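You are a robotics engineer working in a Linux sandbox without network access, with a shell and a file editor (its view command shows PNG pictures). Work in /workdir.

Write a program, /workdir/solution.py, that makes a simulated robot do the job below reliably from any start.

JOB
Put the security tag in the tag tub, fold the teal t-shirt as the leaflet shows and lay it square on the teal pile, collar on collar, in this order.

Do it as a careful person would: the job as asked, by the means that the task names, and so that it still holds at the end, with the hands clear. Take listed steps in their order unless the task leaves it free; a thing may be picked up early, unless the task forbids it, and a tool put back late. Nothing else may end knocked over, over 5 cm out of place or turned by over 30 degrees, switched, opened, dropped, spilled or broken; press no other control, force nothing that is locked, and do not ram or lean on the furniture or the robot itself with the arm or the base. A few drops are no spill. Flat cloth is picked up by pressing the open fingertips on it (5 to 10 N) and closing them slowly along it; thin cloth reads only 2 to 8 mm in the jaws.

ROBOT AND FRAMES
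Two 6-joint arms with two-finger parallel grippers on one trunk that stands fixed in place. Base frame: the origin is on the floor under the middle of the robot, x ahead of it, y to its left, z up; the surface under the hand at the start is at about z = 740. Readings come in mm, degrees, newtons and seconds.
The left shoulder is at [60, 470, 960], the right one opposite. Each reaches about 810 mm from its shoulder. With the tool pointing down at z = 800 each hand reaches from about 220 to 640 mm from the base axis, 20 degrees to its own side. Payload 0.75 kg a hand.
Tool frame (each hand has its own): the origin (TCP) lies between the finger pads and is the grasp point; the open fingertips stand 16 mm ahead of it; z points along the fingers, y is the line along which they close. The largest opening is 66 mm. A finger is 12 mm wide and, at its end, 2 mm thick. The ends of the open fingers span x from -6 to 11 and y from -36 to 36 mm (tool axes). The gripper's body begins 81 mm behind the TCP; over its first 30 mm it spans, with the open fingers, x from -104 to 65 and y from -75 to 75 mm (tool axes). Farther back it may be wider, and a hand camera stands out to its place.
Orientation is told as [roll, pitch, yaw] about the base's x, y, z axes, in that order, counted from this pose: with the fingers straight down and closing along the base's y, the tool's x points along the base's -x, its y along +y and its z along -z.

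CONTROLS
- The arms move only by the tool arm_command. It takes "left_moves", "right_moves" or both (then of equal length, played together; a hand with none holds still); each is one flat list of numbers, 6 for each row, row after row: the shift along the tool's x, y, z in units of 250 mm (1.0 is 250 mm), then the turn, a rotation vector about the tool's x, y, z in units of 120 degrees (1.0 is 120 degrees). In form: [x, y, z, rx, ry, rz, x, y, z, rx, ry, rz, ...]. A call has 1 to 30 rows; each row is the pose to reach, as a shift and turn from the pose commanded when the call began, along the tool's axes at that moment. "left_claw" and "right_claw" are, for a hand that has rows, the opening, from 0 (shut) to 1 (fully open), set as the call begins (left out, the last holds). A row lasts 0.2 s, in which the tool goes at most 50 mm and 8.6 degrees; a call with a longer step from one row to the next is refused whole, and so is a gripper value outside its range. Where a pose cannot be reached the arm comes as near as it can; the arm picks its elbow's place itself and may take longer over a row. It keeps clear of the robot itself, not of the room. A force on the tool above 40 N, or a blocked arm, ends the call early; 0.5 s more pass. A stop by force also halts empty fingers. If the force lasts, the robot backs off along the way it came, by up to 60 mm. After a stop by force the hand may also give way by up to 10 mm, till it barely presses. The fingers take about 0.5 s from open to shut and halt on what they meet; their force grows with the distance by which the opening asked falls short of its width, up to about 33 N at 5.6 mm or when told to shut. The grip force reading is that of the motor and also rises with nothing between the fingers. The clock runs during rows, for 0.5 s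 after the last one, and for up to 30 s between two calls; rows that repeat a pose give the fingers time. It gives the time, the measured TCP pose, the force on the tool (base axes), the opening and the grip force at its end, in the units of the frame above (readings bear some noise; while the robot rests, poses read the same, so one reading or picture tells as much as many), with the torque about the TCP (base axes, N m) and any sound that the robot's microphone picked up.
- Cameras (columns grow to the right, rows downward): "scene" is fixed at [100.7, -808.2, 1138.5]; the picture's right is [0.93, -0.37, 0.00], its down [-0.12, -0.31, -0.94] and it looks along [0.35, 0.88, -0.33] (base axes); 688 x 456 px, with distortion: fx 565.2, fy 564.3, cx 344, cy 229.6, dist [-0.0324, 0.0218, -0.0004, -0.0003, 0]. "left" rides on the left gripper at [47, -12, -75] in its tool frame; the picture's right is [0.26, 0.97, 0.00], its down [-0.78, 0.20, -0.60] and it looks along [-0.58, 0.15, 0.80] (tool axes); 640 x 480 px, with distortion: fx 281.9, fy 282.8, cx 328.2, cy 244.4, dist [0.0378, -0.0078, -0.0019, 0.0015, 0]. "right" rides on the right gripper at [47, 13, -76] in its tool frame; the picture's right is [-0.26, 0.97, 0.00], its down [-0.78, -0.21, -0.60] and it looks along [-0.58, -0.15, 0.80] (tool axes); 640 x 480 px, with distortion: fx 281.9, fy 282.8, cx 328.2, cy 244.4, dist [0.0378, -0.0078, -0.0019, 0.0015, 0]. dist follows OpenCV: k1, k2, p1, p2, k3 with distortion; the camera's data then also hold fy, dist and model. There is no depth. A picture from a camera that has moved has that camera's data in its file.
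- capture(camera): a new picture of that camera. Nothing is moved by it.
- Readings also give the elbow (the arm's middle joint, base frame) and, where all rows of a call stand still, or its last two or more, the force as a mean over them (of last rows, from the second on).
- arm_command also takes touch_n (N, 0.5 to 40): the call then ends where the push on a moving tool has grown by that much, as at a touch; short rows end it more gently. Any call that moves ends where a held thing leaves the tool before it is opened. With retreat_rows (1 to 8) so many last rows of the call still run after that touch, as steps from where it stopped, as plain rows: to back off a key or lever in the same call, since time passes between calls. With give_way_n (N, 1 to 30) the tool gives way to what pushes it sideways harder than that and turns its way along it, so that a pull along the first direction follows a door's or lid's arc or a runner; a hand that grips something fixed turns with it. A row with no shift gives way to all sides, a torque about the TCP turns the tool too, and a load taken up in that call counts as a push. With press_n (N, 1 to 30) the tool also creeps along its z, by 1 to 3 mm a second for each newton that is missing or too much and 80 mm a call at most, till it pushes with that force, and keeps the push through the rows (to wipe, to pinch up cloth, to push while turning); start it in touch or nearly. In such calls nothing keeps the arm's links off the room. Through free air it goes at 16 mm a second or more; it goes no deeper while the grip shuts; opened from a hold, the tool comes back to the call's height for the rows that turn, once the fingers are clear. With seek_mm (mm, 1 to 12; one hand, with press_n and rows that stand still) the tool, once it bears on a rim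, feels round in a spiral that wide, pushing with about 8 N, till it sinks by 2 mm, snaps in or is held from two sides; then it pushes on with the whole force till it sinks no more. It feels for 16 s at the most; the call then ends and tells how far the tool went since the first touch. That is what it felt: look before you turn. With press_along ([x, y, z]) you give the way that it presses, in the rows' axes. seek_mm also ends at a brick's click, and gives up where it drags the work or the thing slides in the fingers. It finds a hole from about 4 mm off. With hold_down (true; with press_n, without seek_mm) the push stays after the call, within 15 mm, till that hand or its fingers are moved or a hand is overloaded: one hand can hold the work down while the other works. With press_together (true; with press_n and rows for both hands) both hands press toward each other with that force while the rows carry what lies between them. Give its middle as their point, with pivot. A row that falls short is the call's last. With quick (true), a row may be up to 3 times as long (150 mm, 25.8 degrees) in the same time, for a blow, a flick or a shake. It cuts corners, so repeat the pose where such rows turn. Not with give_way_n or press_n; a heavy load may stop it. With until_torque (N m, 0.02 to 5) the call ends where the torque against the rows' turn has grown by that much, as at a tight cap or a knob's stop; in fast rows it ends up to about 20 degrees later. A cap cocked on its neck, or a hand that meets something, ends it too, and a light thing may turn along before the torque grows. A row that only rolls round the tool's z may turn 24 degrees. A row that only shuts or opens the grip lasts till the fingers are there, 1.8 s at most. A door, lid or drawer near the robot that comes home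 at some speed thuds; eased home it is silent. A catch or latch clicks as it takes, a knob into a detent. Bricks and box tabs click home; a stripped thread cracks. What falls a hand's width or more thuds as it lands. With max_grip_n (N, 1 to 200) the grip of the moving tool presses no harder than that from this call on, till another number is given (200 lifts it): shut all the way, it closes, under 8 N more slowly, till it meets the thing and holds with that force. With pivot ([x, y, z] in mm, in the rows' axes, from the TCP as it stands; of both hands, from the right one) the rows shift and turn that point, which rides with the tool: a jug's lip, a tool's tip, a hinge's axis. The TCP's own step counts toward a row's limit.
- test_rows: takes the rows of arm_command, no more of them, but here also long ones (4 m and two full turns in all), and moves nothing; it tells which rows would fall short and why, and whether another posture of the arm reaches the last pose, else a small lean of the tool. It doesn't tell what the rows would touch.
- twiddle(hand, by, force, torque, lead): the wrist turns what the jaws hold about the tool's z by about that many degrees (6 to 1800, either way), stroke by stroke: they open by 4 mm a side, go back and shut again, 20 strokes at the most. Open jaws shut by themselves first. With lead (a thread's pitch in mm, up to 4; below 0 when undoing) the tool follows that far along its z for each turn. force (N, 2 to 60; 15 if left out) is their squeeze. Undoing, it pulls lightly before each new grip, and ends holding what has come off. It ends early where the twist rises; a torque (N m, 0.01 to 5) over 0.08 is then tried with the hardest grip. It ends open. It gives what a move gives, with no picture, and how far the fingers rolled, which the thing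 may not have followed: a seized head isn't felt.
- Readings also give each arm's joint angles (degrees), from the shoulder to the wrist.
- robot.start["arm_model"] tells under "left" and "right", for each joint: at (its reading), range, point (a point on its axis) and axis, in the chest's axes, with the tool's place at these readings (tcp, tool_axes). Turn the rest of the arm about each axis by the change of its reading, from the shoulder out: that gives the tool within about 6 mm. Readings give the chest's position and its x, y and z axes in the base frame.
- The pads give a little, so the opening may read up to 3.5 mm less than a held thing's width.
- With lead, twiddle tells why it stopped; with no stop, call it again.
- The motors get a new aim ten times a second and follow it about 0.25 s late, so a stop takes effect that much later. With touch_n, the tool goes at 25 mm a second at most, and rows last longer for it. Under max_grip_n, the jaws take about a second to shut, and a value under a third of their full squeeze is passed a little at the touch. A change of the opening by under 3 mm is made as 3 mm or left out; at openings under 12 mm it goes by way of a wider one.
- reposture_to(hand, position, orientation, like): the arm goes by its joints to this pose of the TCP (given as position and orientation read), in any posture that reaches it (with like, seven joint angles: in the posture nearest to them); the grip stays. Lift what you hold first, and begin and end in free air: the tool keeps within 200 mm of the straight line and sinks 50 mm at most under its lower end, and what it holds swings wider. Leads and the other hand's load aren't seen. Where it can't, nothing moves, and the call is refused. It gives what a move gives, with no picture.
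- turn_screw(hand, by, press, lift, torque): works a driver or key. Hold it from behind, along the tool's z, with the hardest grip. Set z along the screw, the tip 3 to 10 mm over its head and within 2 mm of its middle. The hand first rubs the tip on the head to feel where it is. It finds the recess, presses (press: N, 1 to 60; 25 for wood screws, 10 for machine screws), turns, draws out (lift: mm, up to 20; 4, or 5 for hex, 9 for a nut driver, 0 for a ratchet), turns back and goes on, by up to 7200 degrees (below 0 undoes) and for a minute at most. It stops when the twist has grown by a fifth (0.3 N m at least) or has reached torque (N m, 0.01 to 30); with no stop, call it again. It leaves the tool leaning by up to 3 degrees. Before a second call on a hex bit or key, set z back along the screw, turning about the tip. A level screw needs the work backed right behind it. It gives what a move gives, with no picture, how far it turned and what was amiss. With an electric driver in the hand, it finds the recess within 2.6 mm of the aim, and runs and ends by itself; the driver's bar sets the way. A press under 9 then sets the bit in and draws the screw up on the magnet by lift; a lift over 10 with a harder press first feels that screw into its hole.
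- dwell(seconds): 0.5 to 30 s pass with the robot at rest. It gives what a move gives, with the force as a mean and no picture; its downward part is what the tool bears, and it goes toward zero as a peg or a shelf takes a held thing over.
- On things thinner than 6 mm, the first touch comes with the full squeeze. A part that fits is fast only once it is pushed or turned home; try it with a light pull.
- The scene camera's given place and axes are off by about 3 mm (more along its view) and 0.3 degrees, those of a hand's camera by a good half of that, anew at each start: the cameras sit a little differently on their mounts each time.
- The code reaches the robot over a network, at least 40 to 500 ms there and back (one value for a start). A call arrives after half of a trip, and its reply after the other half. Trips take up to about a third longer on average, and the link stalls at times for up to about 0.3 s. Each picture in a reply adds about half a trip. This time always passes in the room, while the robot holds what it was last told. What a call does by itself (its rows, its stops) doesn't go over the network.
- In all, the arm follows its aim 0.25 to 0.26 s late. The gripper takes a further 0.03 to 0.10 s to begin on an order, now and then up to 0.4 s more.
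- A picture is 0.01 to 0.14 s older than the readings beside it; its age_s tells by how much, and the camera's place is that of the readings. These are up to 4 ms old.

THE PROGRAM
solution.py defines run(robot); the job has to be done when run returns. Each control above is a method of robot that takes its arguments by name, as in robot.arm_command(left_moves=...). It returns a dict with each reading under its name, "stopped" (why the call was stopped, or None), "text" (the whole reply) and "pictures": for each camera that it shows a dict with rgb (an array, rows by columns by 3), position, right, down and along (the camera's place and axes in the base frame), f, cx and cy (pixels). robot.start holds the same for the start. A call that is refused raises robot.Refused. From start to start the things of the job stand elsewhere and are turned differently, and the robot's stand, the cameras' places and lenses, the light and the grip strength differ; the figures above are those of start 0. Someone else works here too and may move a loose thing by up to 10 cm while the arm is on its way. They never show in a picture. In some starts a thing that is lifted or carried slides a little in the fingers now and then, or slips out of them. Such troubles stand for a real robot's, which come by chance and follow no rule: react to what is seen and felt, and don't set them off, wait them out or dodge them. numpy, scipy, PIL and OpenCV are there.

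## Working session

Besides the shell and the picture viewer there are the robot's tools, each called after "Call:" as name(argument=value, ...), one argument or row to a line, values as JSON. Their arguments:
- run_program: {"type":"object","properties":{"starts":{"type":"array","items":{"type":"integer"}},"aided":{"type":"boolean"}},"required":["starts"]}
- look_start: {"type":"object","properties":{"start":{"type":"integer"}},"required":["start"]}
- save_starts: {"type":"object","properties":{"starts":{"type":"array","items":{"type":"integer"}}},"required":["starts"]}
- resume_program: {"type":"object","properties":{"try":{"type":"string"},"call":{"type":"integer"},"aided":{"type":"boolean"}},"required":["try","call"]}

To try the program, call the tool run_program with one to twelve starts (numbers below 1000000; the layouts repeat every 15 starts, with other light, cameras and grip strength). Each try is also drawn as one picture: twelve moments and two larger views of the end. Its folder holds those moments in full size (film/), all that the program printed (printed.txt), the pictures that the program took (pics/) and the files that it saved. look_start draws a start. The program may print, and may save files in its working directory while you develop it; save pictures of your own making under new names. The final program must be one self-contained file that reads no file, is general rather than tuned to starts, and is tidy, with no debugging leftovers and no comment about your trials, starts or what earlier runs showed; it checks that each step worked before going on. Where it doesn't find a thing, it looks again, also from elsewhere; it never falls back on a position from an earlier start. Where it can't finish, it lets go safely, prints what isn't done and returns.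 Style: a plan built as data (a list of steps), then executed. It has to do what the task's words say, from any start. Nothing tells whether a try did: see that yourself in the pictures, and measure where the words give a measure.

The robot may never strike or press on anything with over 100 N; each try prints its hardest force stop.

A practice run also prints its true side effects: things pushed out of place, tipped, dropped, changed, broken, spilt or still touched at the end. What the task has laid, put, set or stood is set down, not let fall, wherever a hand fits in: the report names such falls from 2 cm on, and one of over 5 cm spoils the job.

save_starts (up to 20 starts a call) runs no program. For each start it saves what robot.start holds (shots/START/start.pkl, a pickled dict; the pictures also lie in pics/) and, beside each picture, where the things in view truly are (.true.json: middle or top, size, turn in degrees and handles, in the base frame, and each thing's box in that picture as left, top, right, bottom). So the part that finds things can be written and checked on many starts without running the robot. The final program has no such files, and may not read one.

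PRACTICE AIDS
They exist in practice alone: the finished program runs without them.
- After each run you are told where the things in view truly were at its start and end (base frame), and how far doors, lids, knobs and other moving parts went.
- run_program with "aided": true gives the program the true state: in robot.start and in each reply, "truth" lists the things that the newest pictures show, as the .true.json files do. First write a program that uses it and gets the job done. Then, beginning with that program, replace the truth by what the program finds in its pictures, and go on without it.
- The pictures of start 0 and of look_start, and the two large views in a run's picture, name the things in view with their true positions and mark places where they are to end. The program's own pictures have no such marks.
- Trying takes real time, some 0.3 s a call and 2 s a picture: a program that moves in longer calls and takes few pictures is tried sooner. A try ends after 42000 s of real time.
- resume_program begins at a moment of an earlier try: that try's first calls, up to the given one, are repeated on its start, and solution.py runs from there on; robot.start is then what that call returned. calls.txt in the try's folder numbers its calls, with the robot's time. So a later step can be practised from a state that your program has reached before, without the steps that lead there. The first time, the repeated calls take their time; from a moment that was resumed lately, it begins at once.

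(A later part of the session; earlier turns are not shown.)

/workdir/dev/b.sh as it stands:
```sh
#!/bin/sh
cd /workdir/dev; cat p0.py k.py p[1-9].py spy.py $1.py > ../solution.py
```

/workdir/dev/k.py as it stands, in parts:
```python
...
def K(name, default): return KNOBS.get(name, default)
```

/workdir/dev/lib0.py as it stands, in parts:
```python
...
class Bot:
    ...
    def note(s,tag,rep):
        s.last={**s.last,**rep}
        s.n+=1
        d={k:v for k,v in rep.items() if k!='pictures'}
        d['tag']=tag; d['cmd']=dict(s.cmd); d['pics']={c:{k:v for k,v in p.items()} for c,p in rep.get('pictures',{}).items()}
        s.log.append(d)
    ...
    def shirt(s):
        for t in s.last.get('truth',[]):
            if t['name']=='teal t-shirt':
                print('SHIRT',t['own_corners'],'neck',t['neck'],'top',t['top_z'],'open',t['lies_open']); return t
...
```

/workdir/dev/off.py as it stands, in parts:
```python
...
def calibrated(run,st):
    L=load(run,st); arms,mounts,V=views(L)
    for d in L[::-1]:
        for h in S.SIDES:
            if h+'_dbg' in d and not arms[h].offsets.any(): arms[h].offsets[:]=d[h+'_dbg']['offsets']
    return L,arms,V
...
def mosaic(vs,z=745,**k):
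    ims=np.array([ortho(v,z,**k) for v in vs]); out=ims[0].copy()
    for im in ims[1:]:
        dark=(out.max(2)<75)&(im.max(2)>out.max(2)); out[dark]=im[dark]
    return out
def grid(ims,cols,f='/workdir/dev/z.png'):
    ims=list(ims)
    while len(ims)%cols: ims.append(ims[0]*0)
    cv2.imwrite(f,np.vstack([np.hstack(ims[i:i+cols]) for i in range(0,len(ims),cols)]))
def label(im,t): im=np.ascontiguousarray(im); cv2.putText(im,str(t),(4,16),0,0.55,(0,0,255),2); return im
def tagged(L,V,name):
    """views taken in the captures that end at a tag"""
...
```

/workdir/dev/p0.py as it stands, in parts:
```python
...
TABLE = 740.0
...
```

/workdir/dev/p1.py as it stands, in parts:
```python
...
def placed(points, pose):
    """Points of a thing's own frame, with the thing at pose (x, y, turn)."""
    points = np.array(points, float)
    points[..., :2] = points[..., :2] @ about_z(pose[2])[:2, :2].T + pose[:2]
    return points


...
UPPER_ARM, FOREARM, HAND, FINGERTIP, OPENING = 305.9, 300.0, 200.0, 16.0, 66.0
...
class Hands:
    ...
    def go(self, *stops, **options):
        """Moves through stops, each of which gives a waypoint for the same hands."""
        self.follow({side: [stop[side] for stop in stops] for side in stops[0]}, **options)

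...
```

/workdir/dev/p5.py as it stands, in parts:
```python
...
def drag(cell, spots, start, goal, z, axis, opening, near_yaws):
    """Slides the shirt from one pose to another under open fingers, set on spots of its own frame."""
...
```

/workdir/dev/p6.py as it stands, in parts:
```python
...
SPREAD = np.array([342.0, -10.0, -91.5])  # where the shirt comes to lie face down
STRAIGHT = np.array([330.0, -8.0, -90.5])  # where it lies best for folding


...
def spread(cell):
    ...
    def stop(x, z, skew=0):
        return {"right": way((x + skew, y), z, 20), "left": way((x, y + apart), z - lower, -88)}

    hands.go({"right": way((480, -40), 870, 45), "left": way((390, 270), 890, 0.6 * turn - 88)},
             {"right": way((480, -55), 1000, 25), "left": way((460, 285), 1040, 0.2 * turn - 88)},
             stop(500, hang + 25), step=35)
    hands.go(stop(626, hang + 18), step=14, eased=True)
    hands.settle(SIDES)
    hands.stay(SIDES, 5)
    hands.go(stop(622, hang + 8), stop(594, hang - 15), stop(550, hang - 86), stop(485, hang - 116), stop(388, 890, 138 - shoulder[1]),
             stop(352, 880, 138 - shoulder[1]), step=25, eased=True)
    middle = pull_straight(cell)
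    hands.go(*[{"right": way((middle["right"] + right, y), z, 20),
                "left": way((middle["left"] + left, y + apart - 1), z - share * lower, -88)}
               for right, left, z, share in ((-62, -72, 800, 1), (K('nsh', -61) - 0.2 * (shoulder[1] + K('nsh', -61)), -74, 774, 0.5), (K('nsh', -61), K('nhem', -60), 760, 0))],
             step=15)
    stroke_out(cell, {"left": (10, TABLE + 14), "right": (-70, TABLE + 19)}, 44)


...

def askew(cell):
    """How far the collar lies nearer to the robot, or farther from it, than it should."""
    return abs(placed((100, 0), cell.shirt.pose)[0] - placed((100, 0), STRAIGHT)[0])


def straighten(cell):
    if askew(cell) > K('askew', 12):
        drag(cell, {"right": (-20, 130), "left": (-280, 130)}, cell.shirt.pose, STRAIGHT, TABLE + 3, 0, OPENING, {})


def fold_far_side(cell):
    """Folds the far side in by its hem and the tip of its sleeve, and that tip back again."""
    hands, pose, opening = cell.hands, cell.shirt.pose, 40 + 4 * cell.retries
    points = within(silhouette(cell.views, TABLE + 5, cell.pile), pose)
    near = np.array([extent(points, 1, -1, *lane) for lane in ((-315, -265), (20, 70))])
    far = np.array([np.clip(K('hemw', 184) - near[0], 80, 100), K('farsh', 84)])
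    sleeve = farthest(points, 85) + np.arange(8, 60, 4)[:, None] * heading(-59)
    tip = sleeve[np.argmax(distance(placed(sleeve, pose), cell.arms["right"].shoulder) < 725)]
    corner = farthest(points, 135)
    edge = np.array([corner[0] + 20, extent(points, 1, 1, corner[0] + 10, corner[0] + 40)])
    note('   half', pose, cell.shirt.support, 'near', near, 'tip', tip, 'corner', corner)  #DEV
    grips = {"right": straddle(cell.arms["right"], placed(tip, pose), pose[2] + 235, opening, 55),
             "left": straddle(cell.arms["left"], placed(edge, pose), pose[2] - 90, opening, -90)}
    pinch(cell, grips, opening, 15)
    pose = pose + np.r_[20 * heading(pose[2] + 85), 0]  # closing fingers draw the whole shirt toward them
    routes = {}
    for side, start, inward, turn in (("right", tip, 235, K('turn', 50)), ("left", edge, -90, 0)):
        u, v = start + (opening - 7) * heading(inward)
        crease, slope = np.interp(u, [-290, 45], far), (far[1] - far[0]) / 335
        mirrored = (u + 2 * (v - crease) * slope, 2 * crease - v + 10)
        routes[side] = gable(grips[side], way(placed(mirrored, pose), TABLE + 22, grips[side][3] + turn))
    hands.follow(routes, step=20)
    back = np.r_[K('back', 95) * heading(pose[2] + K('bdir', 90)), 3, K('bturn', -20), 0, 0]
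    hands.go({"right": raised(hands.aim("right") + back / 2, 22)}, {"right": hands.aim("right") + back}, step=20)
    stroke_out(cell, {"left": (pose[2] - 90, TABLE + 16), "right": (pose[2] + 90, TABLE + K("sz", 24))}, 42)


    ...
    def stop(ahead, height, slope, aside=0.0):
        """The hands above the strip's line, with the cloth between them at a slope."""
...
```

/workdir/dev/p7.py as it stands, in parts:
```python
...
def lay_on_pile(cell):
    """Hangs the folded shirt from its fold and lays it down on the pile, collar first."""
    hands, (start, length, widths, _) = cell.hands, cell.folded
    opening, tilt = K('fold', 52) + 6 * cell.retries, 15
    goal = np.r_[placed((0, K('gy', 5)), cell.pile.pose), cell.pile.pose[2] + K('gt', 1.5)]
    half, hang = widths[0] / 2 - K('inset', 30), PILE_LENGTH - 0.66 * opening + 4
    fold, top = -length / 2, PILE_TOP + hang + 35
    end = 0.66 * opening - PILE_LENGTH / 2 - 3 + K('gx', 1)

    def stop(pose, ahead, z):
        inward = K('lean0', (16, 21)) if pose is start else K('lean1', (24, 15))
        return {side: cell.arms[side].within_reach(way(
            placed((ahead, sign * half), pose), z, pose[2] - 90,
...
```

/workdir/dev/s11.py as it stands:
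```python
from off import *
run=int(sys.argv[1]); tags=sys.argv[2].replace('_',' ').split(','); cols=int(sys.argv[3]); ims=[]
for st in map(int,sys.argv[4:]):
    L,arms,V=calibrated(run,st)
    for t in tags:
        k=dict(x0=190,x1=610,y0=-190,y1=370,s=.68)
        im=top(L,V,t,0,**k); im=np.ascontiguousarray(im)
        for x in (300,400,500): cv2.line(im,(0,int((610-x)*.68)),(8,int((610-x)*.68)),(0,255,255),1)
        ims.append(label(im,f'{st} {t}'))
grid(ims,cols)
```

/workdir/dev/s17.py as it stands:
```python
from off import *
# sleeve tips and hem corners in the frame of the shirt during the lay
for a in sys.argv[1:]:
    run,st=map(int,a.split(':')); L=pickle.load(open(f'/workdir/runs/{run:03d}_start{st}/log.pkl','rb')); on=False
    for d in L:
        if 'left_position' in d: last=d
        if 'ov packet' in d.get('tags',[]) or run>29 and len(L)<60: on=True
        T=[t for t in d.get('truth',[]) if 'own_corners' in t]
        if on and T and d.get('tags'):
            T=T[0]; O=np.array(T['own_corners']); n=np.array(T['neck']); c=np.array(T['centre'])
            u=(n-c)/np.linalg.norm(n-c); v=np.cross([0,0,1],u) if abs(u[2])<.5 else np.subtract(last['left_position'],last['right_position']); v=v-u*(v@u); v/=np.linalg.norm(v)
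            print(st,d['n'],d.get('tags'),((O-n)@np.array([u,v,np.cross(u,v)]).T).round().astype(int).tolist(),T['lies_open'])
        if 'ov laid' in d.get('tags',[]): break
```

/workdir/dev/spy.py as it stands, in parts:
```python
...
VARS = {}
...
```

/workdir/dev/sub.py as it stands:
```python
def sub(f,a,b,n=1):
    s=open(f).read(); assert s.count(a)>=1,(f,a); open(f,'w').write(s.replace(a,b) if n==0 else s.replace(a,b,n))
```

```bash
cd /workdir/dev; python3 s16.py ov_laid 8 $(for s in 27 25 22 24 17 33 15 26 28 29 35 34; do echo 35:$s; done) | cut -d' ' -f1,4- | sed 's/pile.*//'; for s in 27 25 22 24 17 33 15 26 28 29 35 34; do echo -n "$s: "; grep overhang ../runs/035_start$s/notes.txt | awk '{printf "%.0f ", $2}';  python3 s17.py 35:$s | grep "ov met" | cut -d']' -f2-; done
```

```text
27 [-96 -99] [124 -81] [ 97 116] [-108   97] neck [116.  19.] W 214 top 40.0 
27 [ -95 -100] [123 -82] [ 92 115] [-107   96] neck [116.  18.] W 215 top 42.0 
25 [-102  -92] [105 -89] [99 97] [-109   88] neck [109.   0.] W 189 top 35.0 
25 [-102  -92] [106 -88] [99 93] [-109   88] neck [109.   0.] W 185 top 35.0 
22 [-100  -85] [ 115 -102] [106 100] [-105   96] neck [120.  11.] W 202 top 37.0 
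22 [-100  -85] [115 -99] [106  97] [-105   96] neck [120.  12.] W 196 top 36.0 
24 [-102  -99] [118 -72] [ 79 115] [-122   85] neck [103.  26.] W 214 top 32.0 
24 [ -99 -100] [117 -66] [ 82 105] [-121   85] neck [103.  26.] W 206 top 32.0 
17 [-98 -88] [114 -73] [ 95 107] [-110   84] neck [110.  28.] W 195 top 37.0 
17 [-107  -79] [113 -74] [102  93] [-110   85] neck [110.  28.] W 172 top 37.0 
33 [-102  -92] [ 107 -108] [ 97 109] [-102   90] neck [111.  -1.] W 217 top 35.0 
33 [-102  -92] [112 -97] [ 95 105] [-102   90] neck [110.  -0.] W 202 top 35.0 
15 [-101  -82] [113 -93] [99 95] [-109   78] neck [111.   2.] W 188 top 34.0 
26 [-98 -91] [122 -67] [ 95 108] [-118   89] neck [116.   8.] W 199 top 34.0 
26 [-98 -91] [122 -67] [ 92 107] [-118   90] neck [116.   8.] W 198 top 34.0 
28 [-96 -94] [101 -96] [97 97] [-105   85] neck [106. -12.] W 193 top 37.0 
29 [-98 -94] [119 -84] [ 91 110] [-106   90] neck [114.   7.] W 204 top 34.0 
29 [-98 -94] [119 -84] [96 98] [-104   91] neck [114.   6.] W 192 top 34.0 
35 [ -95 -100] [113 -89] [101 111] [-110   91] neck [118.  14.] W 211 top 33.0 
35 [ -94 -100] [111 -88] [106  99] [-110   92] neck [119.  13.] W 199 top 34.0 
34 [-102  -87] [111 -88] [ 99 104] [-103   91] neck [112.  15.] W 192 top 35.0 
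34 [-102  -88] [110 -89] [ 99 102] [-103   91] neck [113.  14.] W 191 top 35.0 
27: 20 13  [[-38, 32, 3], [-42, -59, 2], [-61, -80, 1], [-105, -26, 14]] 0.29
25: 10 5  [[-56, 32, 3], [-51, -45, 2], [-100, -85, 2], [-120, -33, 10]] 0.29
22: 11 10  [[-69, 11, 3], [-67, -52, 4], [-105, -114, 7], [-116, -10, -8]] 0.3
24: 17 9  [[-39, 25, 3], [-48, -51, 2], [-69, -100, 13], [-111, -22, 14]] 0.28
17: 13 5  [[-52, 9, 9], [-62, -57, 1], [-108, -93, 11], [-119, -27, 11]] 0.28
33: 16 8  [[-46, 31, 4], [-29, -46, 3], [-59, -76, 3], [-110, -12, -5]] 0.29
15: 6  [[-54, 41, 4], [-47, -27, 2], [-94, -70, 0], [-101, -39, 19]] 0.28
26: 14 11  [[-66, 39, -6], [-30, -39, -8], [-75, -41, -3], [-88, -35, 7]] 0.28
28: 8  [[-31, 26, 3], [-26, -35, 5], [-81, -101, 5], [-91, 8, -8]] 0.26
29: 15 8  [[-61, 25, 0], [-44, -52, 6], [-80, -87, 8], [-100, -25, 12]] 0.3
35: 17 14  [[-51, 40, 1], [-54, -53, 3], [-84, -76, 0], [-107, -28, 14]] 0.3
34: 10 7  [[-47, 26, 0], [-57, -57, 3], [-94, -76, 8], [-119, -33, 16]] 0.3
```

View /workdir/dev/z.png

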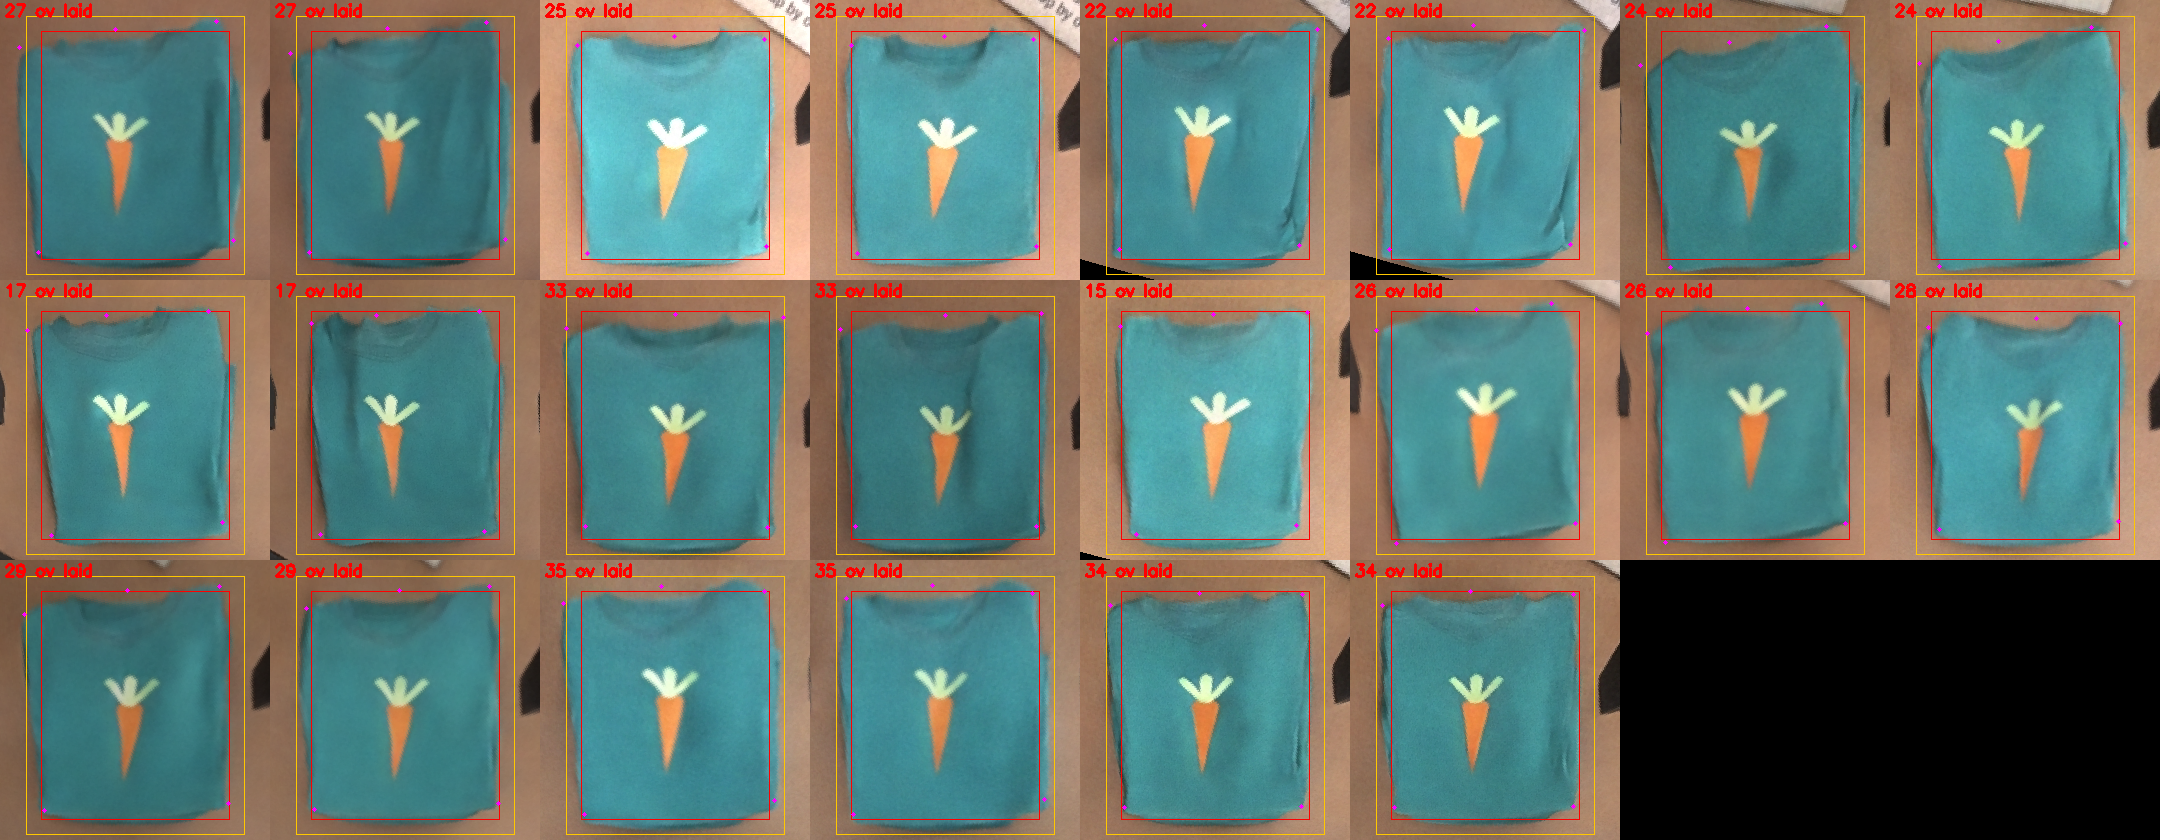

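```bash
cd /workdir/dev; python3 s11.py 35 ov_strip,ov_packet 6 27 25 22 24 17 33 15 26 28 29 35 34; for s in 27 25 22 24 17 33 15 26 28 29 35 34; do echo -n "$s "; grep -E "^   (half|strip|hem|packet)" ../runs/035_start$s/notes.txt | head -4| sed -E 's/ tip.*//; s/([0-9]\.[0-9])[0-9]+/\1/g; s/ +/ /g' | tr '\n' ' '; echo; done
```

```text
27  half [328.8 7.7 -91.9] 89 near [88.6 77.5]  strip [355.5 118.6 -92.9] 414.6 [196.7 185.7]  hem 92.0 164 -262.9 aside -2.9 end -114.9  packet [346.7 -25. 87. ] 223.9 [197.5 187.8] 816.0 
25  half [329.4 -1.2 -91.5] 103 near [84.9 68.3]  strip [356.1 118.2 -92.9] 422.0 [188. 170.9]  hem 74.0 148 -271.8 aside -3.5 end -139.8  packet [344.1 -10.5 93.6] 231.7 [184.9 188.4] 848.0 
22  half [336.4 -11.2 -90.1] 105 near [80.7 78.3]  strip [358.2 116. -92.4] 422.5 [190.5 180.6]  hem 81.9 156 -268.1 aside -9.0 end -128.1  packet [344.1 -12. 83.8] 232.1 [192.6 184.3] 912.0 
24  half [330.9 -10. -92.1] 103 near [97.3 79.4]  strip [351.7 113. -91.8] 421.1 [188.4 181.4]  hem 65.4 152 -281.1 aside 11.1 end -145.1  packet [358.1 -8.8 84.6] 222.5 [190.3 186.1] 896.0 
17  half [331.7 -6.7 -91.6] 109 near [91.4 68.6]  strip [355.5 115.1 -90.9] 422.9 [178.7 167.9]  hem 58.6 136 -277.4 aside 2.4 end -157.4  packet [356.5 22.1 89.5] 233.8 [172.1 166. ] 368.0 
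33  half [328.2 -6. -91.9] 133 near [88.2 74.9]  strip [351. 110.8 -93.3] 426.7 [190.1 175. ]  hem 62.7 144 -282.0 aside -7.9 end -154.0  packet [335.6 -16. 89.4] 223.9 [186. 183.9] 688.0 
15  half [326.5 -10.4 -93.7] 135 near [102.8 77.9]  strip [348.6 109.2 -93. ] 425.0 [179.2 165.9]  hem 78.3 148 -269.1 aside -7.8 end -137.1  packet [334.1 -24.8 87.1] 228.3 [177.3 180.8] 896.0 
26  half [318.6 -4.6 -94.2] 107 near [83.6 61.6]  strip [351.2 118.7 -94.9] 416.4 [192.1 167. ]  hem 85.8 168 -275.4 aside -14.9 end -123.4  packet [327.5 -26. 87.2] 220.6 [185.2 186.9] 880.0 
28  half [326.9 -13.9 -92.9] 146 near [94.9 74.8]  strip [348.4 109.1 -92.8] 426.4 [181.1 163.5]  hem 67.0 140 -272.9 aside -2.0 end -148.9  packet [340. -16.5 84.9] 220.1 [180. 182.2] 720.0 
29  half [325.4 -3.8 -93. ] 121 near [90.7 83.3]  strip [352.7 118.2 -95.5] 423.7 [189.3 176.6]  hem 92.8 172 -271.1 aside -6.7 end -115.1  packet [335.4 -21.6 82.4] 230.6 [178.8 188.7] 688.0 
35  half [328.7 1.9 -91.8] 86 near [105.9 81.4]  strip [344.6 120.4 -92.4] 419.9 [195.6 181.3]  hem 96.2 168 -264.2 aside 0.4 end -112.2  packet [342.2 -25.2 84.5] 232.3 [193. 189.8] 784.0 
34  half [333.9 -7.2 -90.3] 62 near [93.2 75.7]  strip [352.6 119.3 -91.5] 421.8 [193.9 173.5]  hem 86.0 156 -263.9 aside -5.7 end -123.9  packet [343. -21. 88.7] 224.1 [188.2 191.8] 608.0 
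```

View /workdir/dev/z.png

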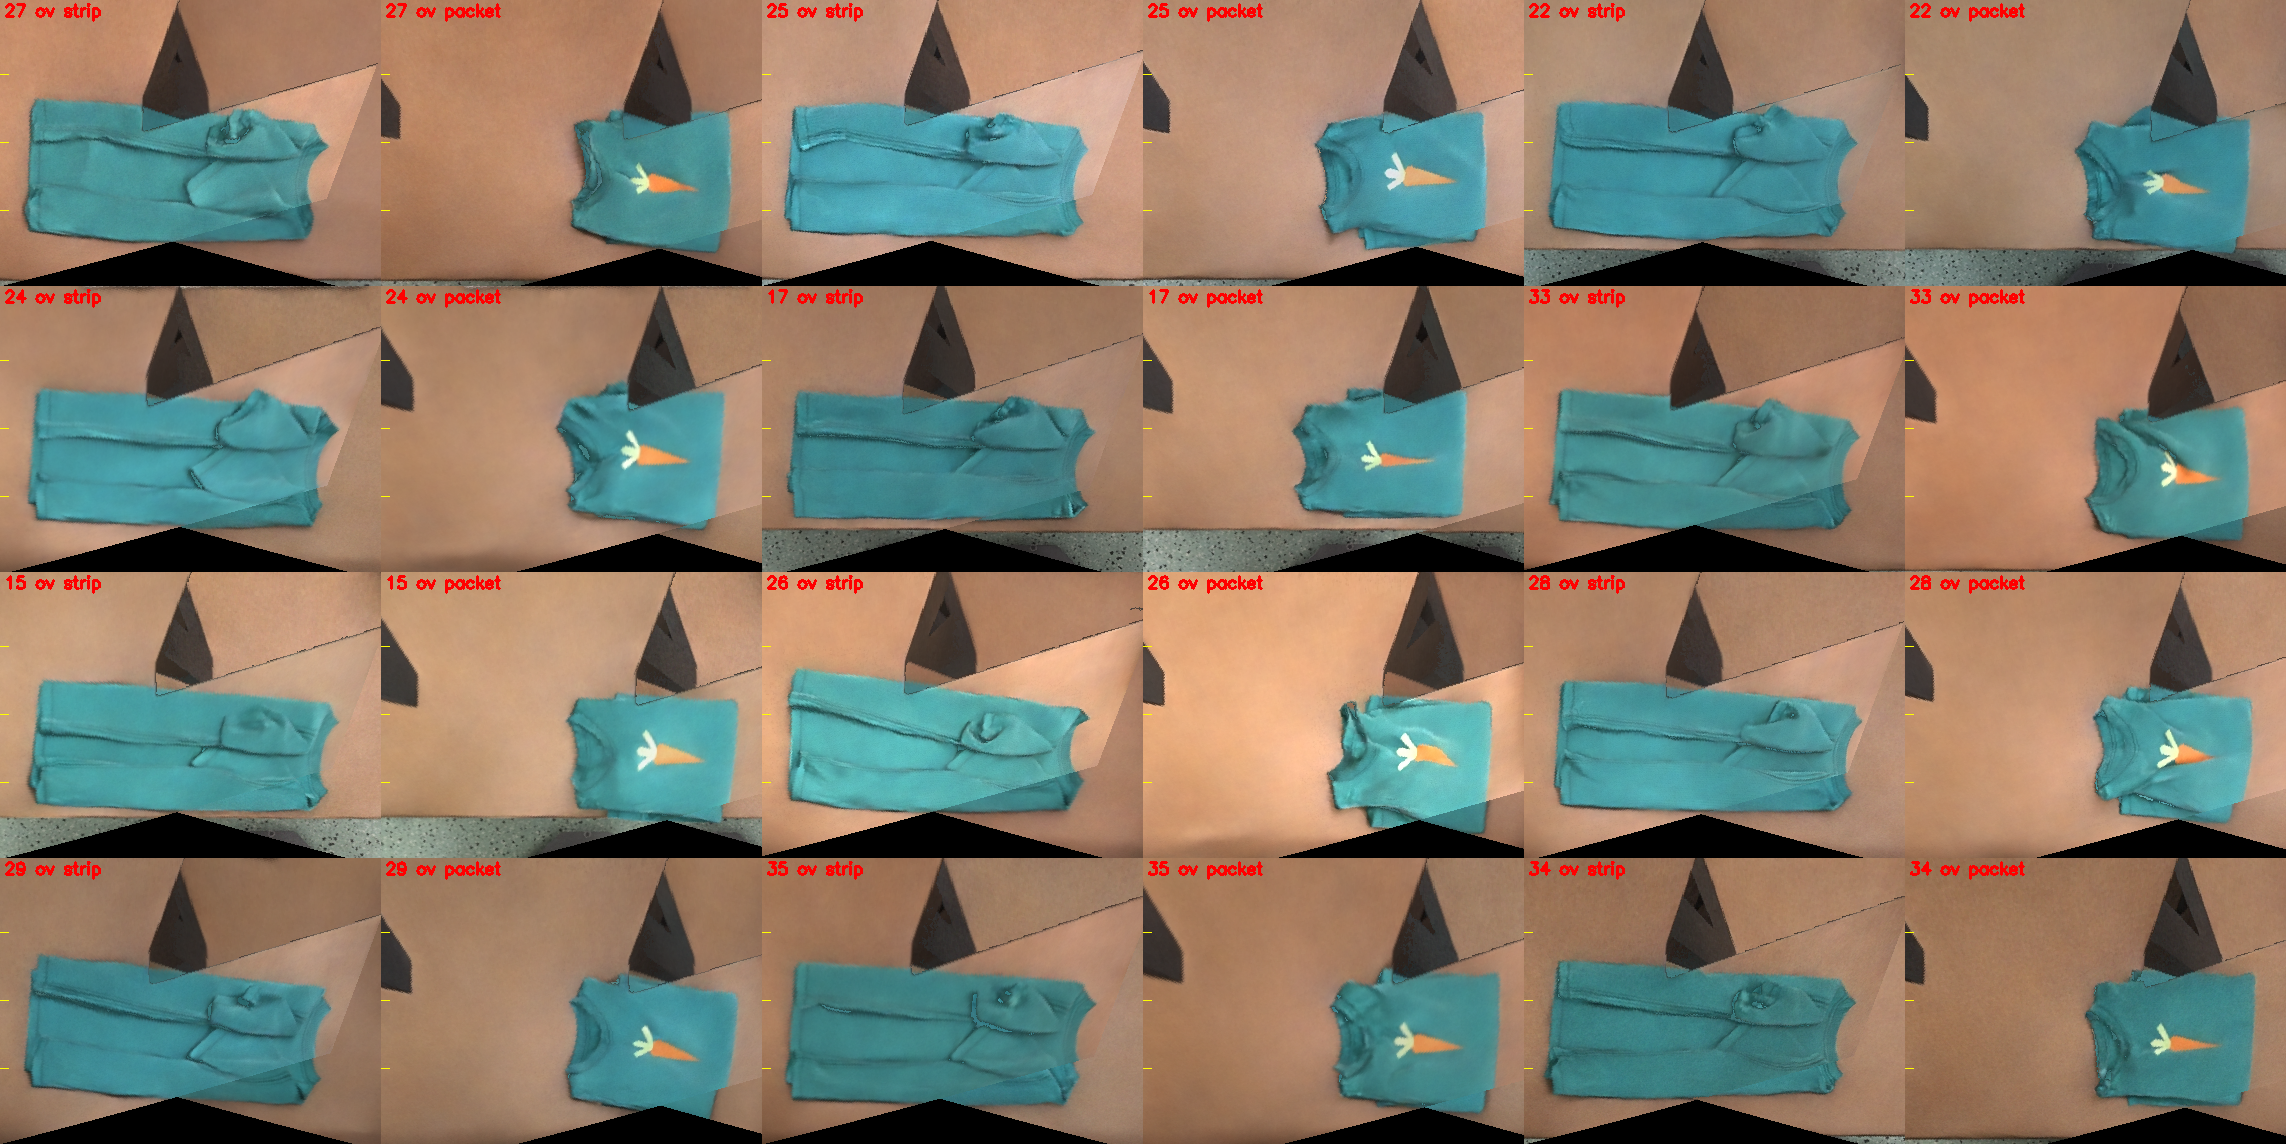

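```bash
cd /workdir/dev; cat > s18.py <<'E'
from off import *
run=int(sys.argv[1]); ims=[]
for st in map(int,sys.argv[4:]):
    L,arms,V=calibrated(run,st)
    for t in tagged(L,V,sys.argv[2].replace('_',' ')): ims.append(label(mosaic([v for v in t if v.cam!='scene'],s=.55),st))
grid(ims,int(sys.argv[3]))
E
python3 s18.py 35 ov_half 4 27 34 35 15 17 26;  for s in 27 25 22 24 17 33 15 26 28 29 35 34; do echo -n "$s "; sed -n '/STEP set it/,/STEP fold its far/p' ../runs/035_start$s/notes.txt | wc -l; done | tr '\n' ';'; sed -n '/STEP set it/,/STEP fold its far/p' ../runs/035_start34/notes.txt | cut -c1-170 | head -12
```

```text
27 20;25 20;22 20;24 10;17 20;33 20;15 10;26 20;28 10;29 10;35 20;34 20;STEP set it straight 0
 62 t=106.3 w=561 l n=8 at=[462.2 258.6 900.1  -4.5   1.1  -0.4] miss=[ 3.2 -2.3 -7.1] F=[-10.7   4.6  -1.3] g=66.0 gf=0.0 
 62 t=106.3 w=561 r n=8 at=[441.2  -8.8 892.   -5.1  10.    1.3] miss=[1.9 5.9 1.8] F=[-6.8 -8.4  0.8] g=65.7 gf=0.1 
 63 t=107.7 w=561 l n=4 at=[463.4 258.8 771.3  -4.5   0.7   0.1] miss=[ 1.9 -2.4 -8.3] F=[ 1.6 -0.6  3.3] g=66.0 gf=0.0 
 63 t=107.7 w=561 r n=4 at=[442.8  -8.1 766.1  -5.4   8.1  -1.1] miss=[ 0.5  5.3 -2.3] F=[0.9 0.9 3.3] g=65.7 gf=0.0 
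 64 t=109.2 w=568 l n=4 at=[462.9 256.9 741.1  -4.9   0.2  -0.2] miss=[ 2.3 -0.6 -4.6] F=[-8.9  5.1 13.9] g=66.0 gf=0.1 
 64 t=109.2 w=568 r n=4 at=[446.7  -1.5 741.3  -5.3   8.2  -0.5] miss=[-3.4 -1.2 -8.2] F=[-10.7 -13.9  11.3] g=66.0 gf=0.7 
 65 t=110.2 w=581 l n=2 at=[464.2 260.  741.6  -1.3   1.2  -0.9] miss=[-1.3 10.7 -4.9] F=[ 8.1 -6.3  2.3] g=65.7 gf=0.1 
 65 t=110.2 w=581 r n=2 at=[463.1  15.5 742.8  -0.3  18.6   0.3] miss=[-2.8 -4.5 -9.3] F=[ 7.7 12.8  5.6] g=66.0 gf=0.7 
 66 t=111.8 w=593 l n=5 at=[459.7 269.3 818.2  -0.4  -0.3   0.1] miss=[2.7 1.6 4.8] F=[ 0.1 -0.6 -6.1] g=66.0 gf=0.0 
 66 t=111.8 w=593 r n=5 at=[458.8  13.3 817.    0.1  17.7  -0.4] miss=[ 1.3 -2.6  7.8] F=[ 3.2  5.2 -5.1] g=65.7 gf=0.0 
 67 t=114.5 w=594 l n=9 at=[ 269.6  269.7 1090.1   -0.1    0.8   -0.1] miss=[ 0.6  0.3 -0.2] F=[ 1.7 -0.1 -5.4] g=66.0 gf=0.0 
```

View /workdir/dev/z.png

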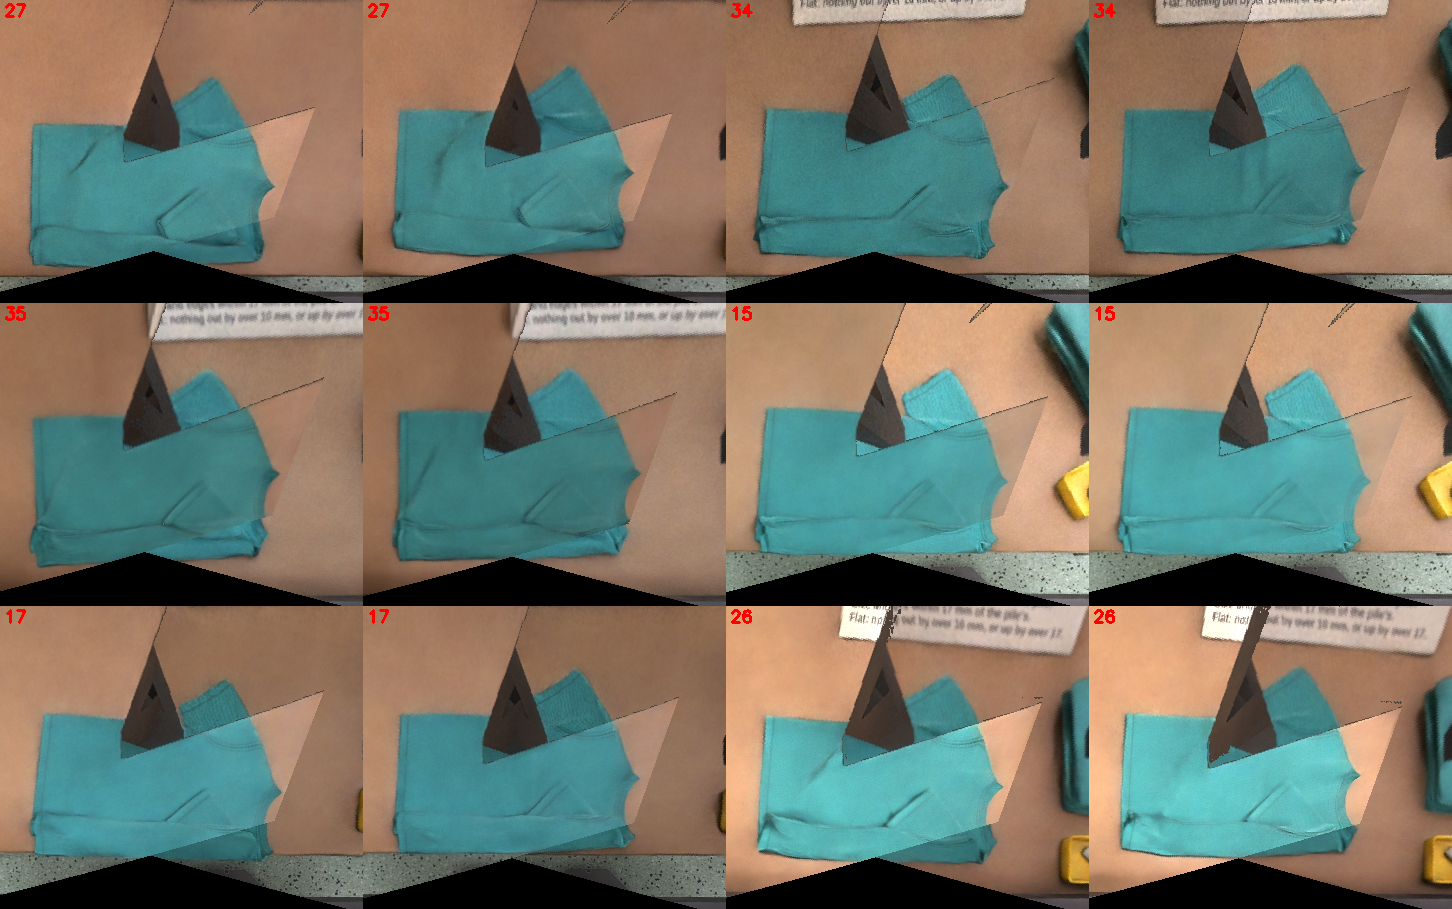

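```bash
cd /workdir/runs; for d in 029_* 035_*; do echo -n "$d "; grep -E "^   lying" $d/notes.txt | sed -E 's/.*\] [0-9]+ //; s/(\.[0-9]+)//g' | tr '\n' '|'; grep -E "^   find teal 15" $d/notes.txt | head -1 | cut -c16-; done
```

```text
029_start15 12 -21|10 -17|5 -21| [296. -12. -99.] 0.94
029_start16 3 -0| [324.  -8. -95.] 0.92
029_start17 9 -15|6 -15|3 -15| [312. -16. -95.] 0.92
029_start18 14 -12|10 -13|0 -13| [316. -12. -95.] 0.91
029_start19 -12 4| [328.  -8. -91.] 0.92
029_start20 -8 -4| [328.  -4. -91.] 0.92
029_start21 1 -19| [316. -12. -95.] 0.88
029_start22 27 -1|7 -5|2 -6| [324.  -8. -95.] 0.92
029_start23 19 -18|7 -19|0 -18| [316. -12. -95.] 0.88
029_start24 1 7|1 3| [348. -32. -87.] 0.9
029_start25 18 13|-1 9|-0 2| [336.  -4. -91.] 0.94
029_start27 2 1| [336. -12. -91.] 0.91
035_start15 2 -1| [320. -12. -95.] 0.94
035_start17 7 -13|6 -13|4 -13| [316. -12. -95.] 0.92
035_start22 11 -14|7 -8|3 -5| [312.  -4. -99.] 0.91
035_start24 3 -6| [332. -12. -91.] 0.92
035_start25 14 -13|6 -17|3 -18| [316. -16. -95.] 0.88
035_start26 -2 -12| [320.  -8. -95.] 0.89
035_start27 -28 -22| [312.  -8. -91.] 0.87
035_start28 15 -5|10 -0|0 -4| [336. -16. -91.] 0.91
035_start29 16 -6|12 -8|1 -10| [324.  -4. -95.] 0.93
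035_start33 10 -9|8 -8|3 -10| [320.  -8. -95.] 0.92
035_start34 -3 -15| [312. -12. -95.] 0.93
035_start35 -29 -6| [320.  -8. -91.] 0.92
```

```bash
cd /workdir/dev; PYTHONPATH=. python3 - <<'E'
from sub import sub
sub('p6.py','''    hands.go(stop(622, hang + 8), stop(594, hang - 15), stop(550, hang - 86), stop(485, hang - 116), stop(388, 890, 138 - shoulder[1]),
             stop(352, 880, 138 - shoulder[1]), step=25, eased=True)''','''    hands.go(stop(622, hang + 8), stop(594, hang - 15), stop(550, hang - 86), stop(485, hang - 116),
             stop(392, 890, 36), stop(358, 880, 37), step=25, eased=True)''')
sub('p6.py','''def askew(cell):
    """How far the collar lies nearer to the robot, or farther from it, than it should."""
    return abs(placed((100, 0), cell.shirt.pose)[0] - placed((100, 0), STRAIGHT)[0])


def straighten(cell):
    if askew(cell) > K('askew', 12):
        drag(cell, {"right": (-20, 130), "left": (-280, 130)}, cell.shirt.pose, STRAIGHT, TABLE + 3, 0, OPENING, {})
''','''def straighten(cell):
    """Swings the shirt about its hem if the collar lies too near the table's edge, or too far from it."""
    pose = cell.shirt.pose
    askew = COLLAR_X - placed((100, 0), pose)[0]
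    note('   askew', askew, pose)  #DEV
    if abs(askew) > 15:
        drag(cell, {"right": (0, 110)}, pose, pose + askew * np.array([0.75, 0, 0.14]), TABLE + 3, 0, OPENING, {})
''')
sub('p6.py','''STRAIGHT = np.array([330.0, -8.0, -90.5])  # where it lies best for folding
''','''COLLAR_X = 328.0  # where its collar then lies best for folding
''')
sub('p6.py',"K('back', 95)","K('back', 72)")
sub('p6.py',"K('hemw', 184)","K('hemw', 181)")
sub('p6.py',"K('farsh', 84)","K('farsh', 82)")
sub('p7.py',"K('gy', 5)","K('gy', 2)")
sub('p7.py',"K('gt', 1.5)","K('gt', -1)")
E
cat > e14.py <<'E'
for k in (0, 2, 4, 6, 8, 10): VARS[k] = dict(back=52)
E
./b.sh e14; python3 fake.py 15 7 2>&1 | tail -3
```

```text
pat it square: the shirt is not in view
Done.
7 cpu 12.4 127 t=277.8 w=
```

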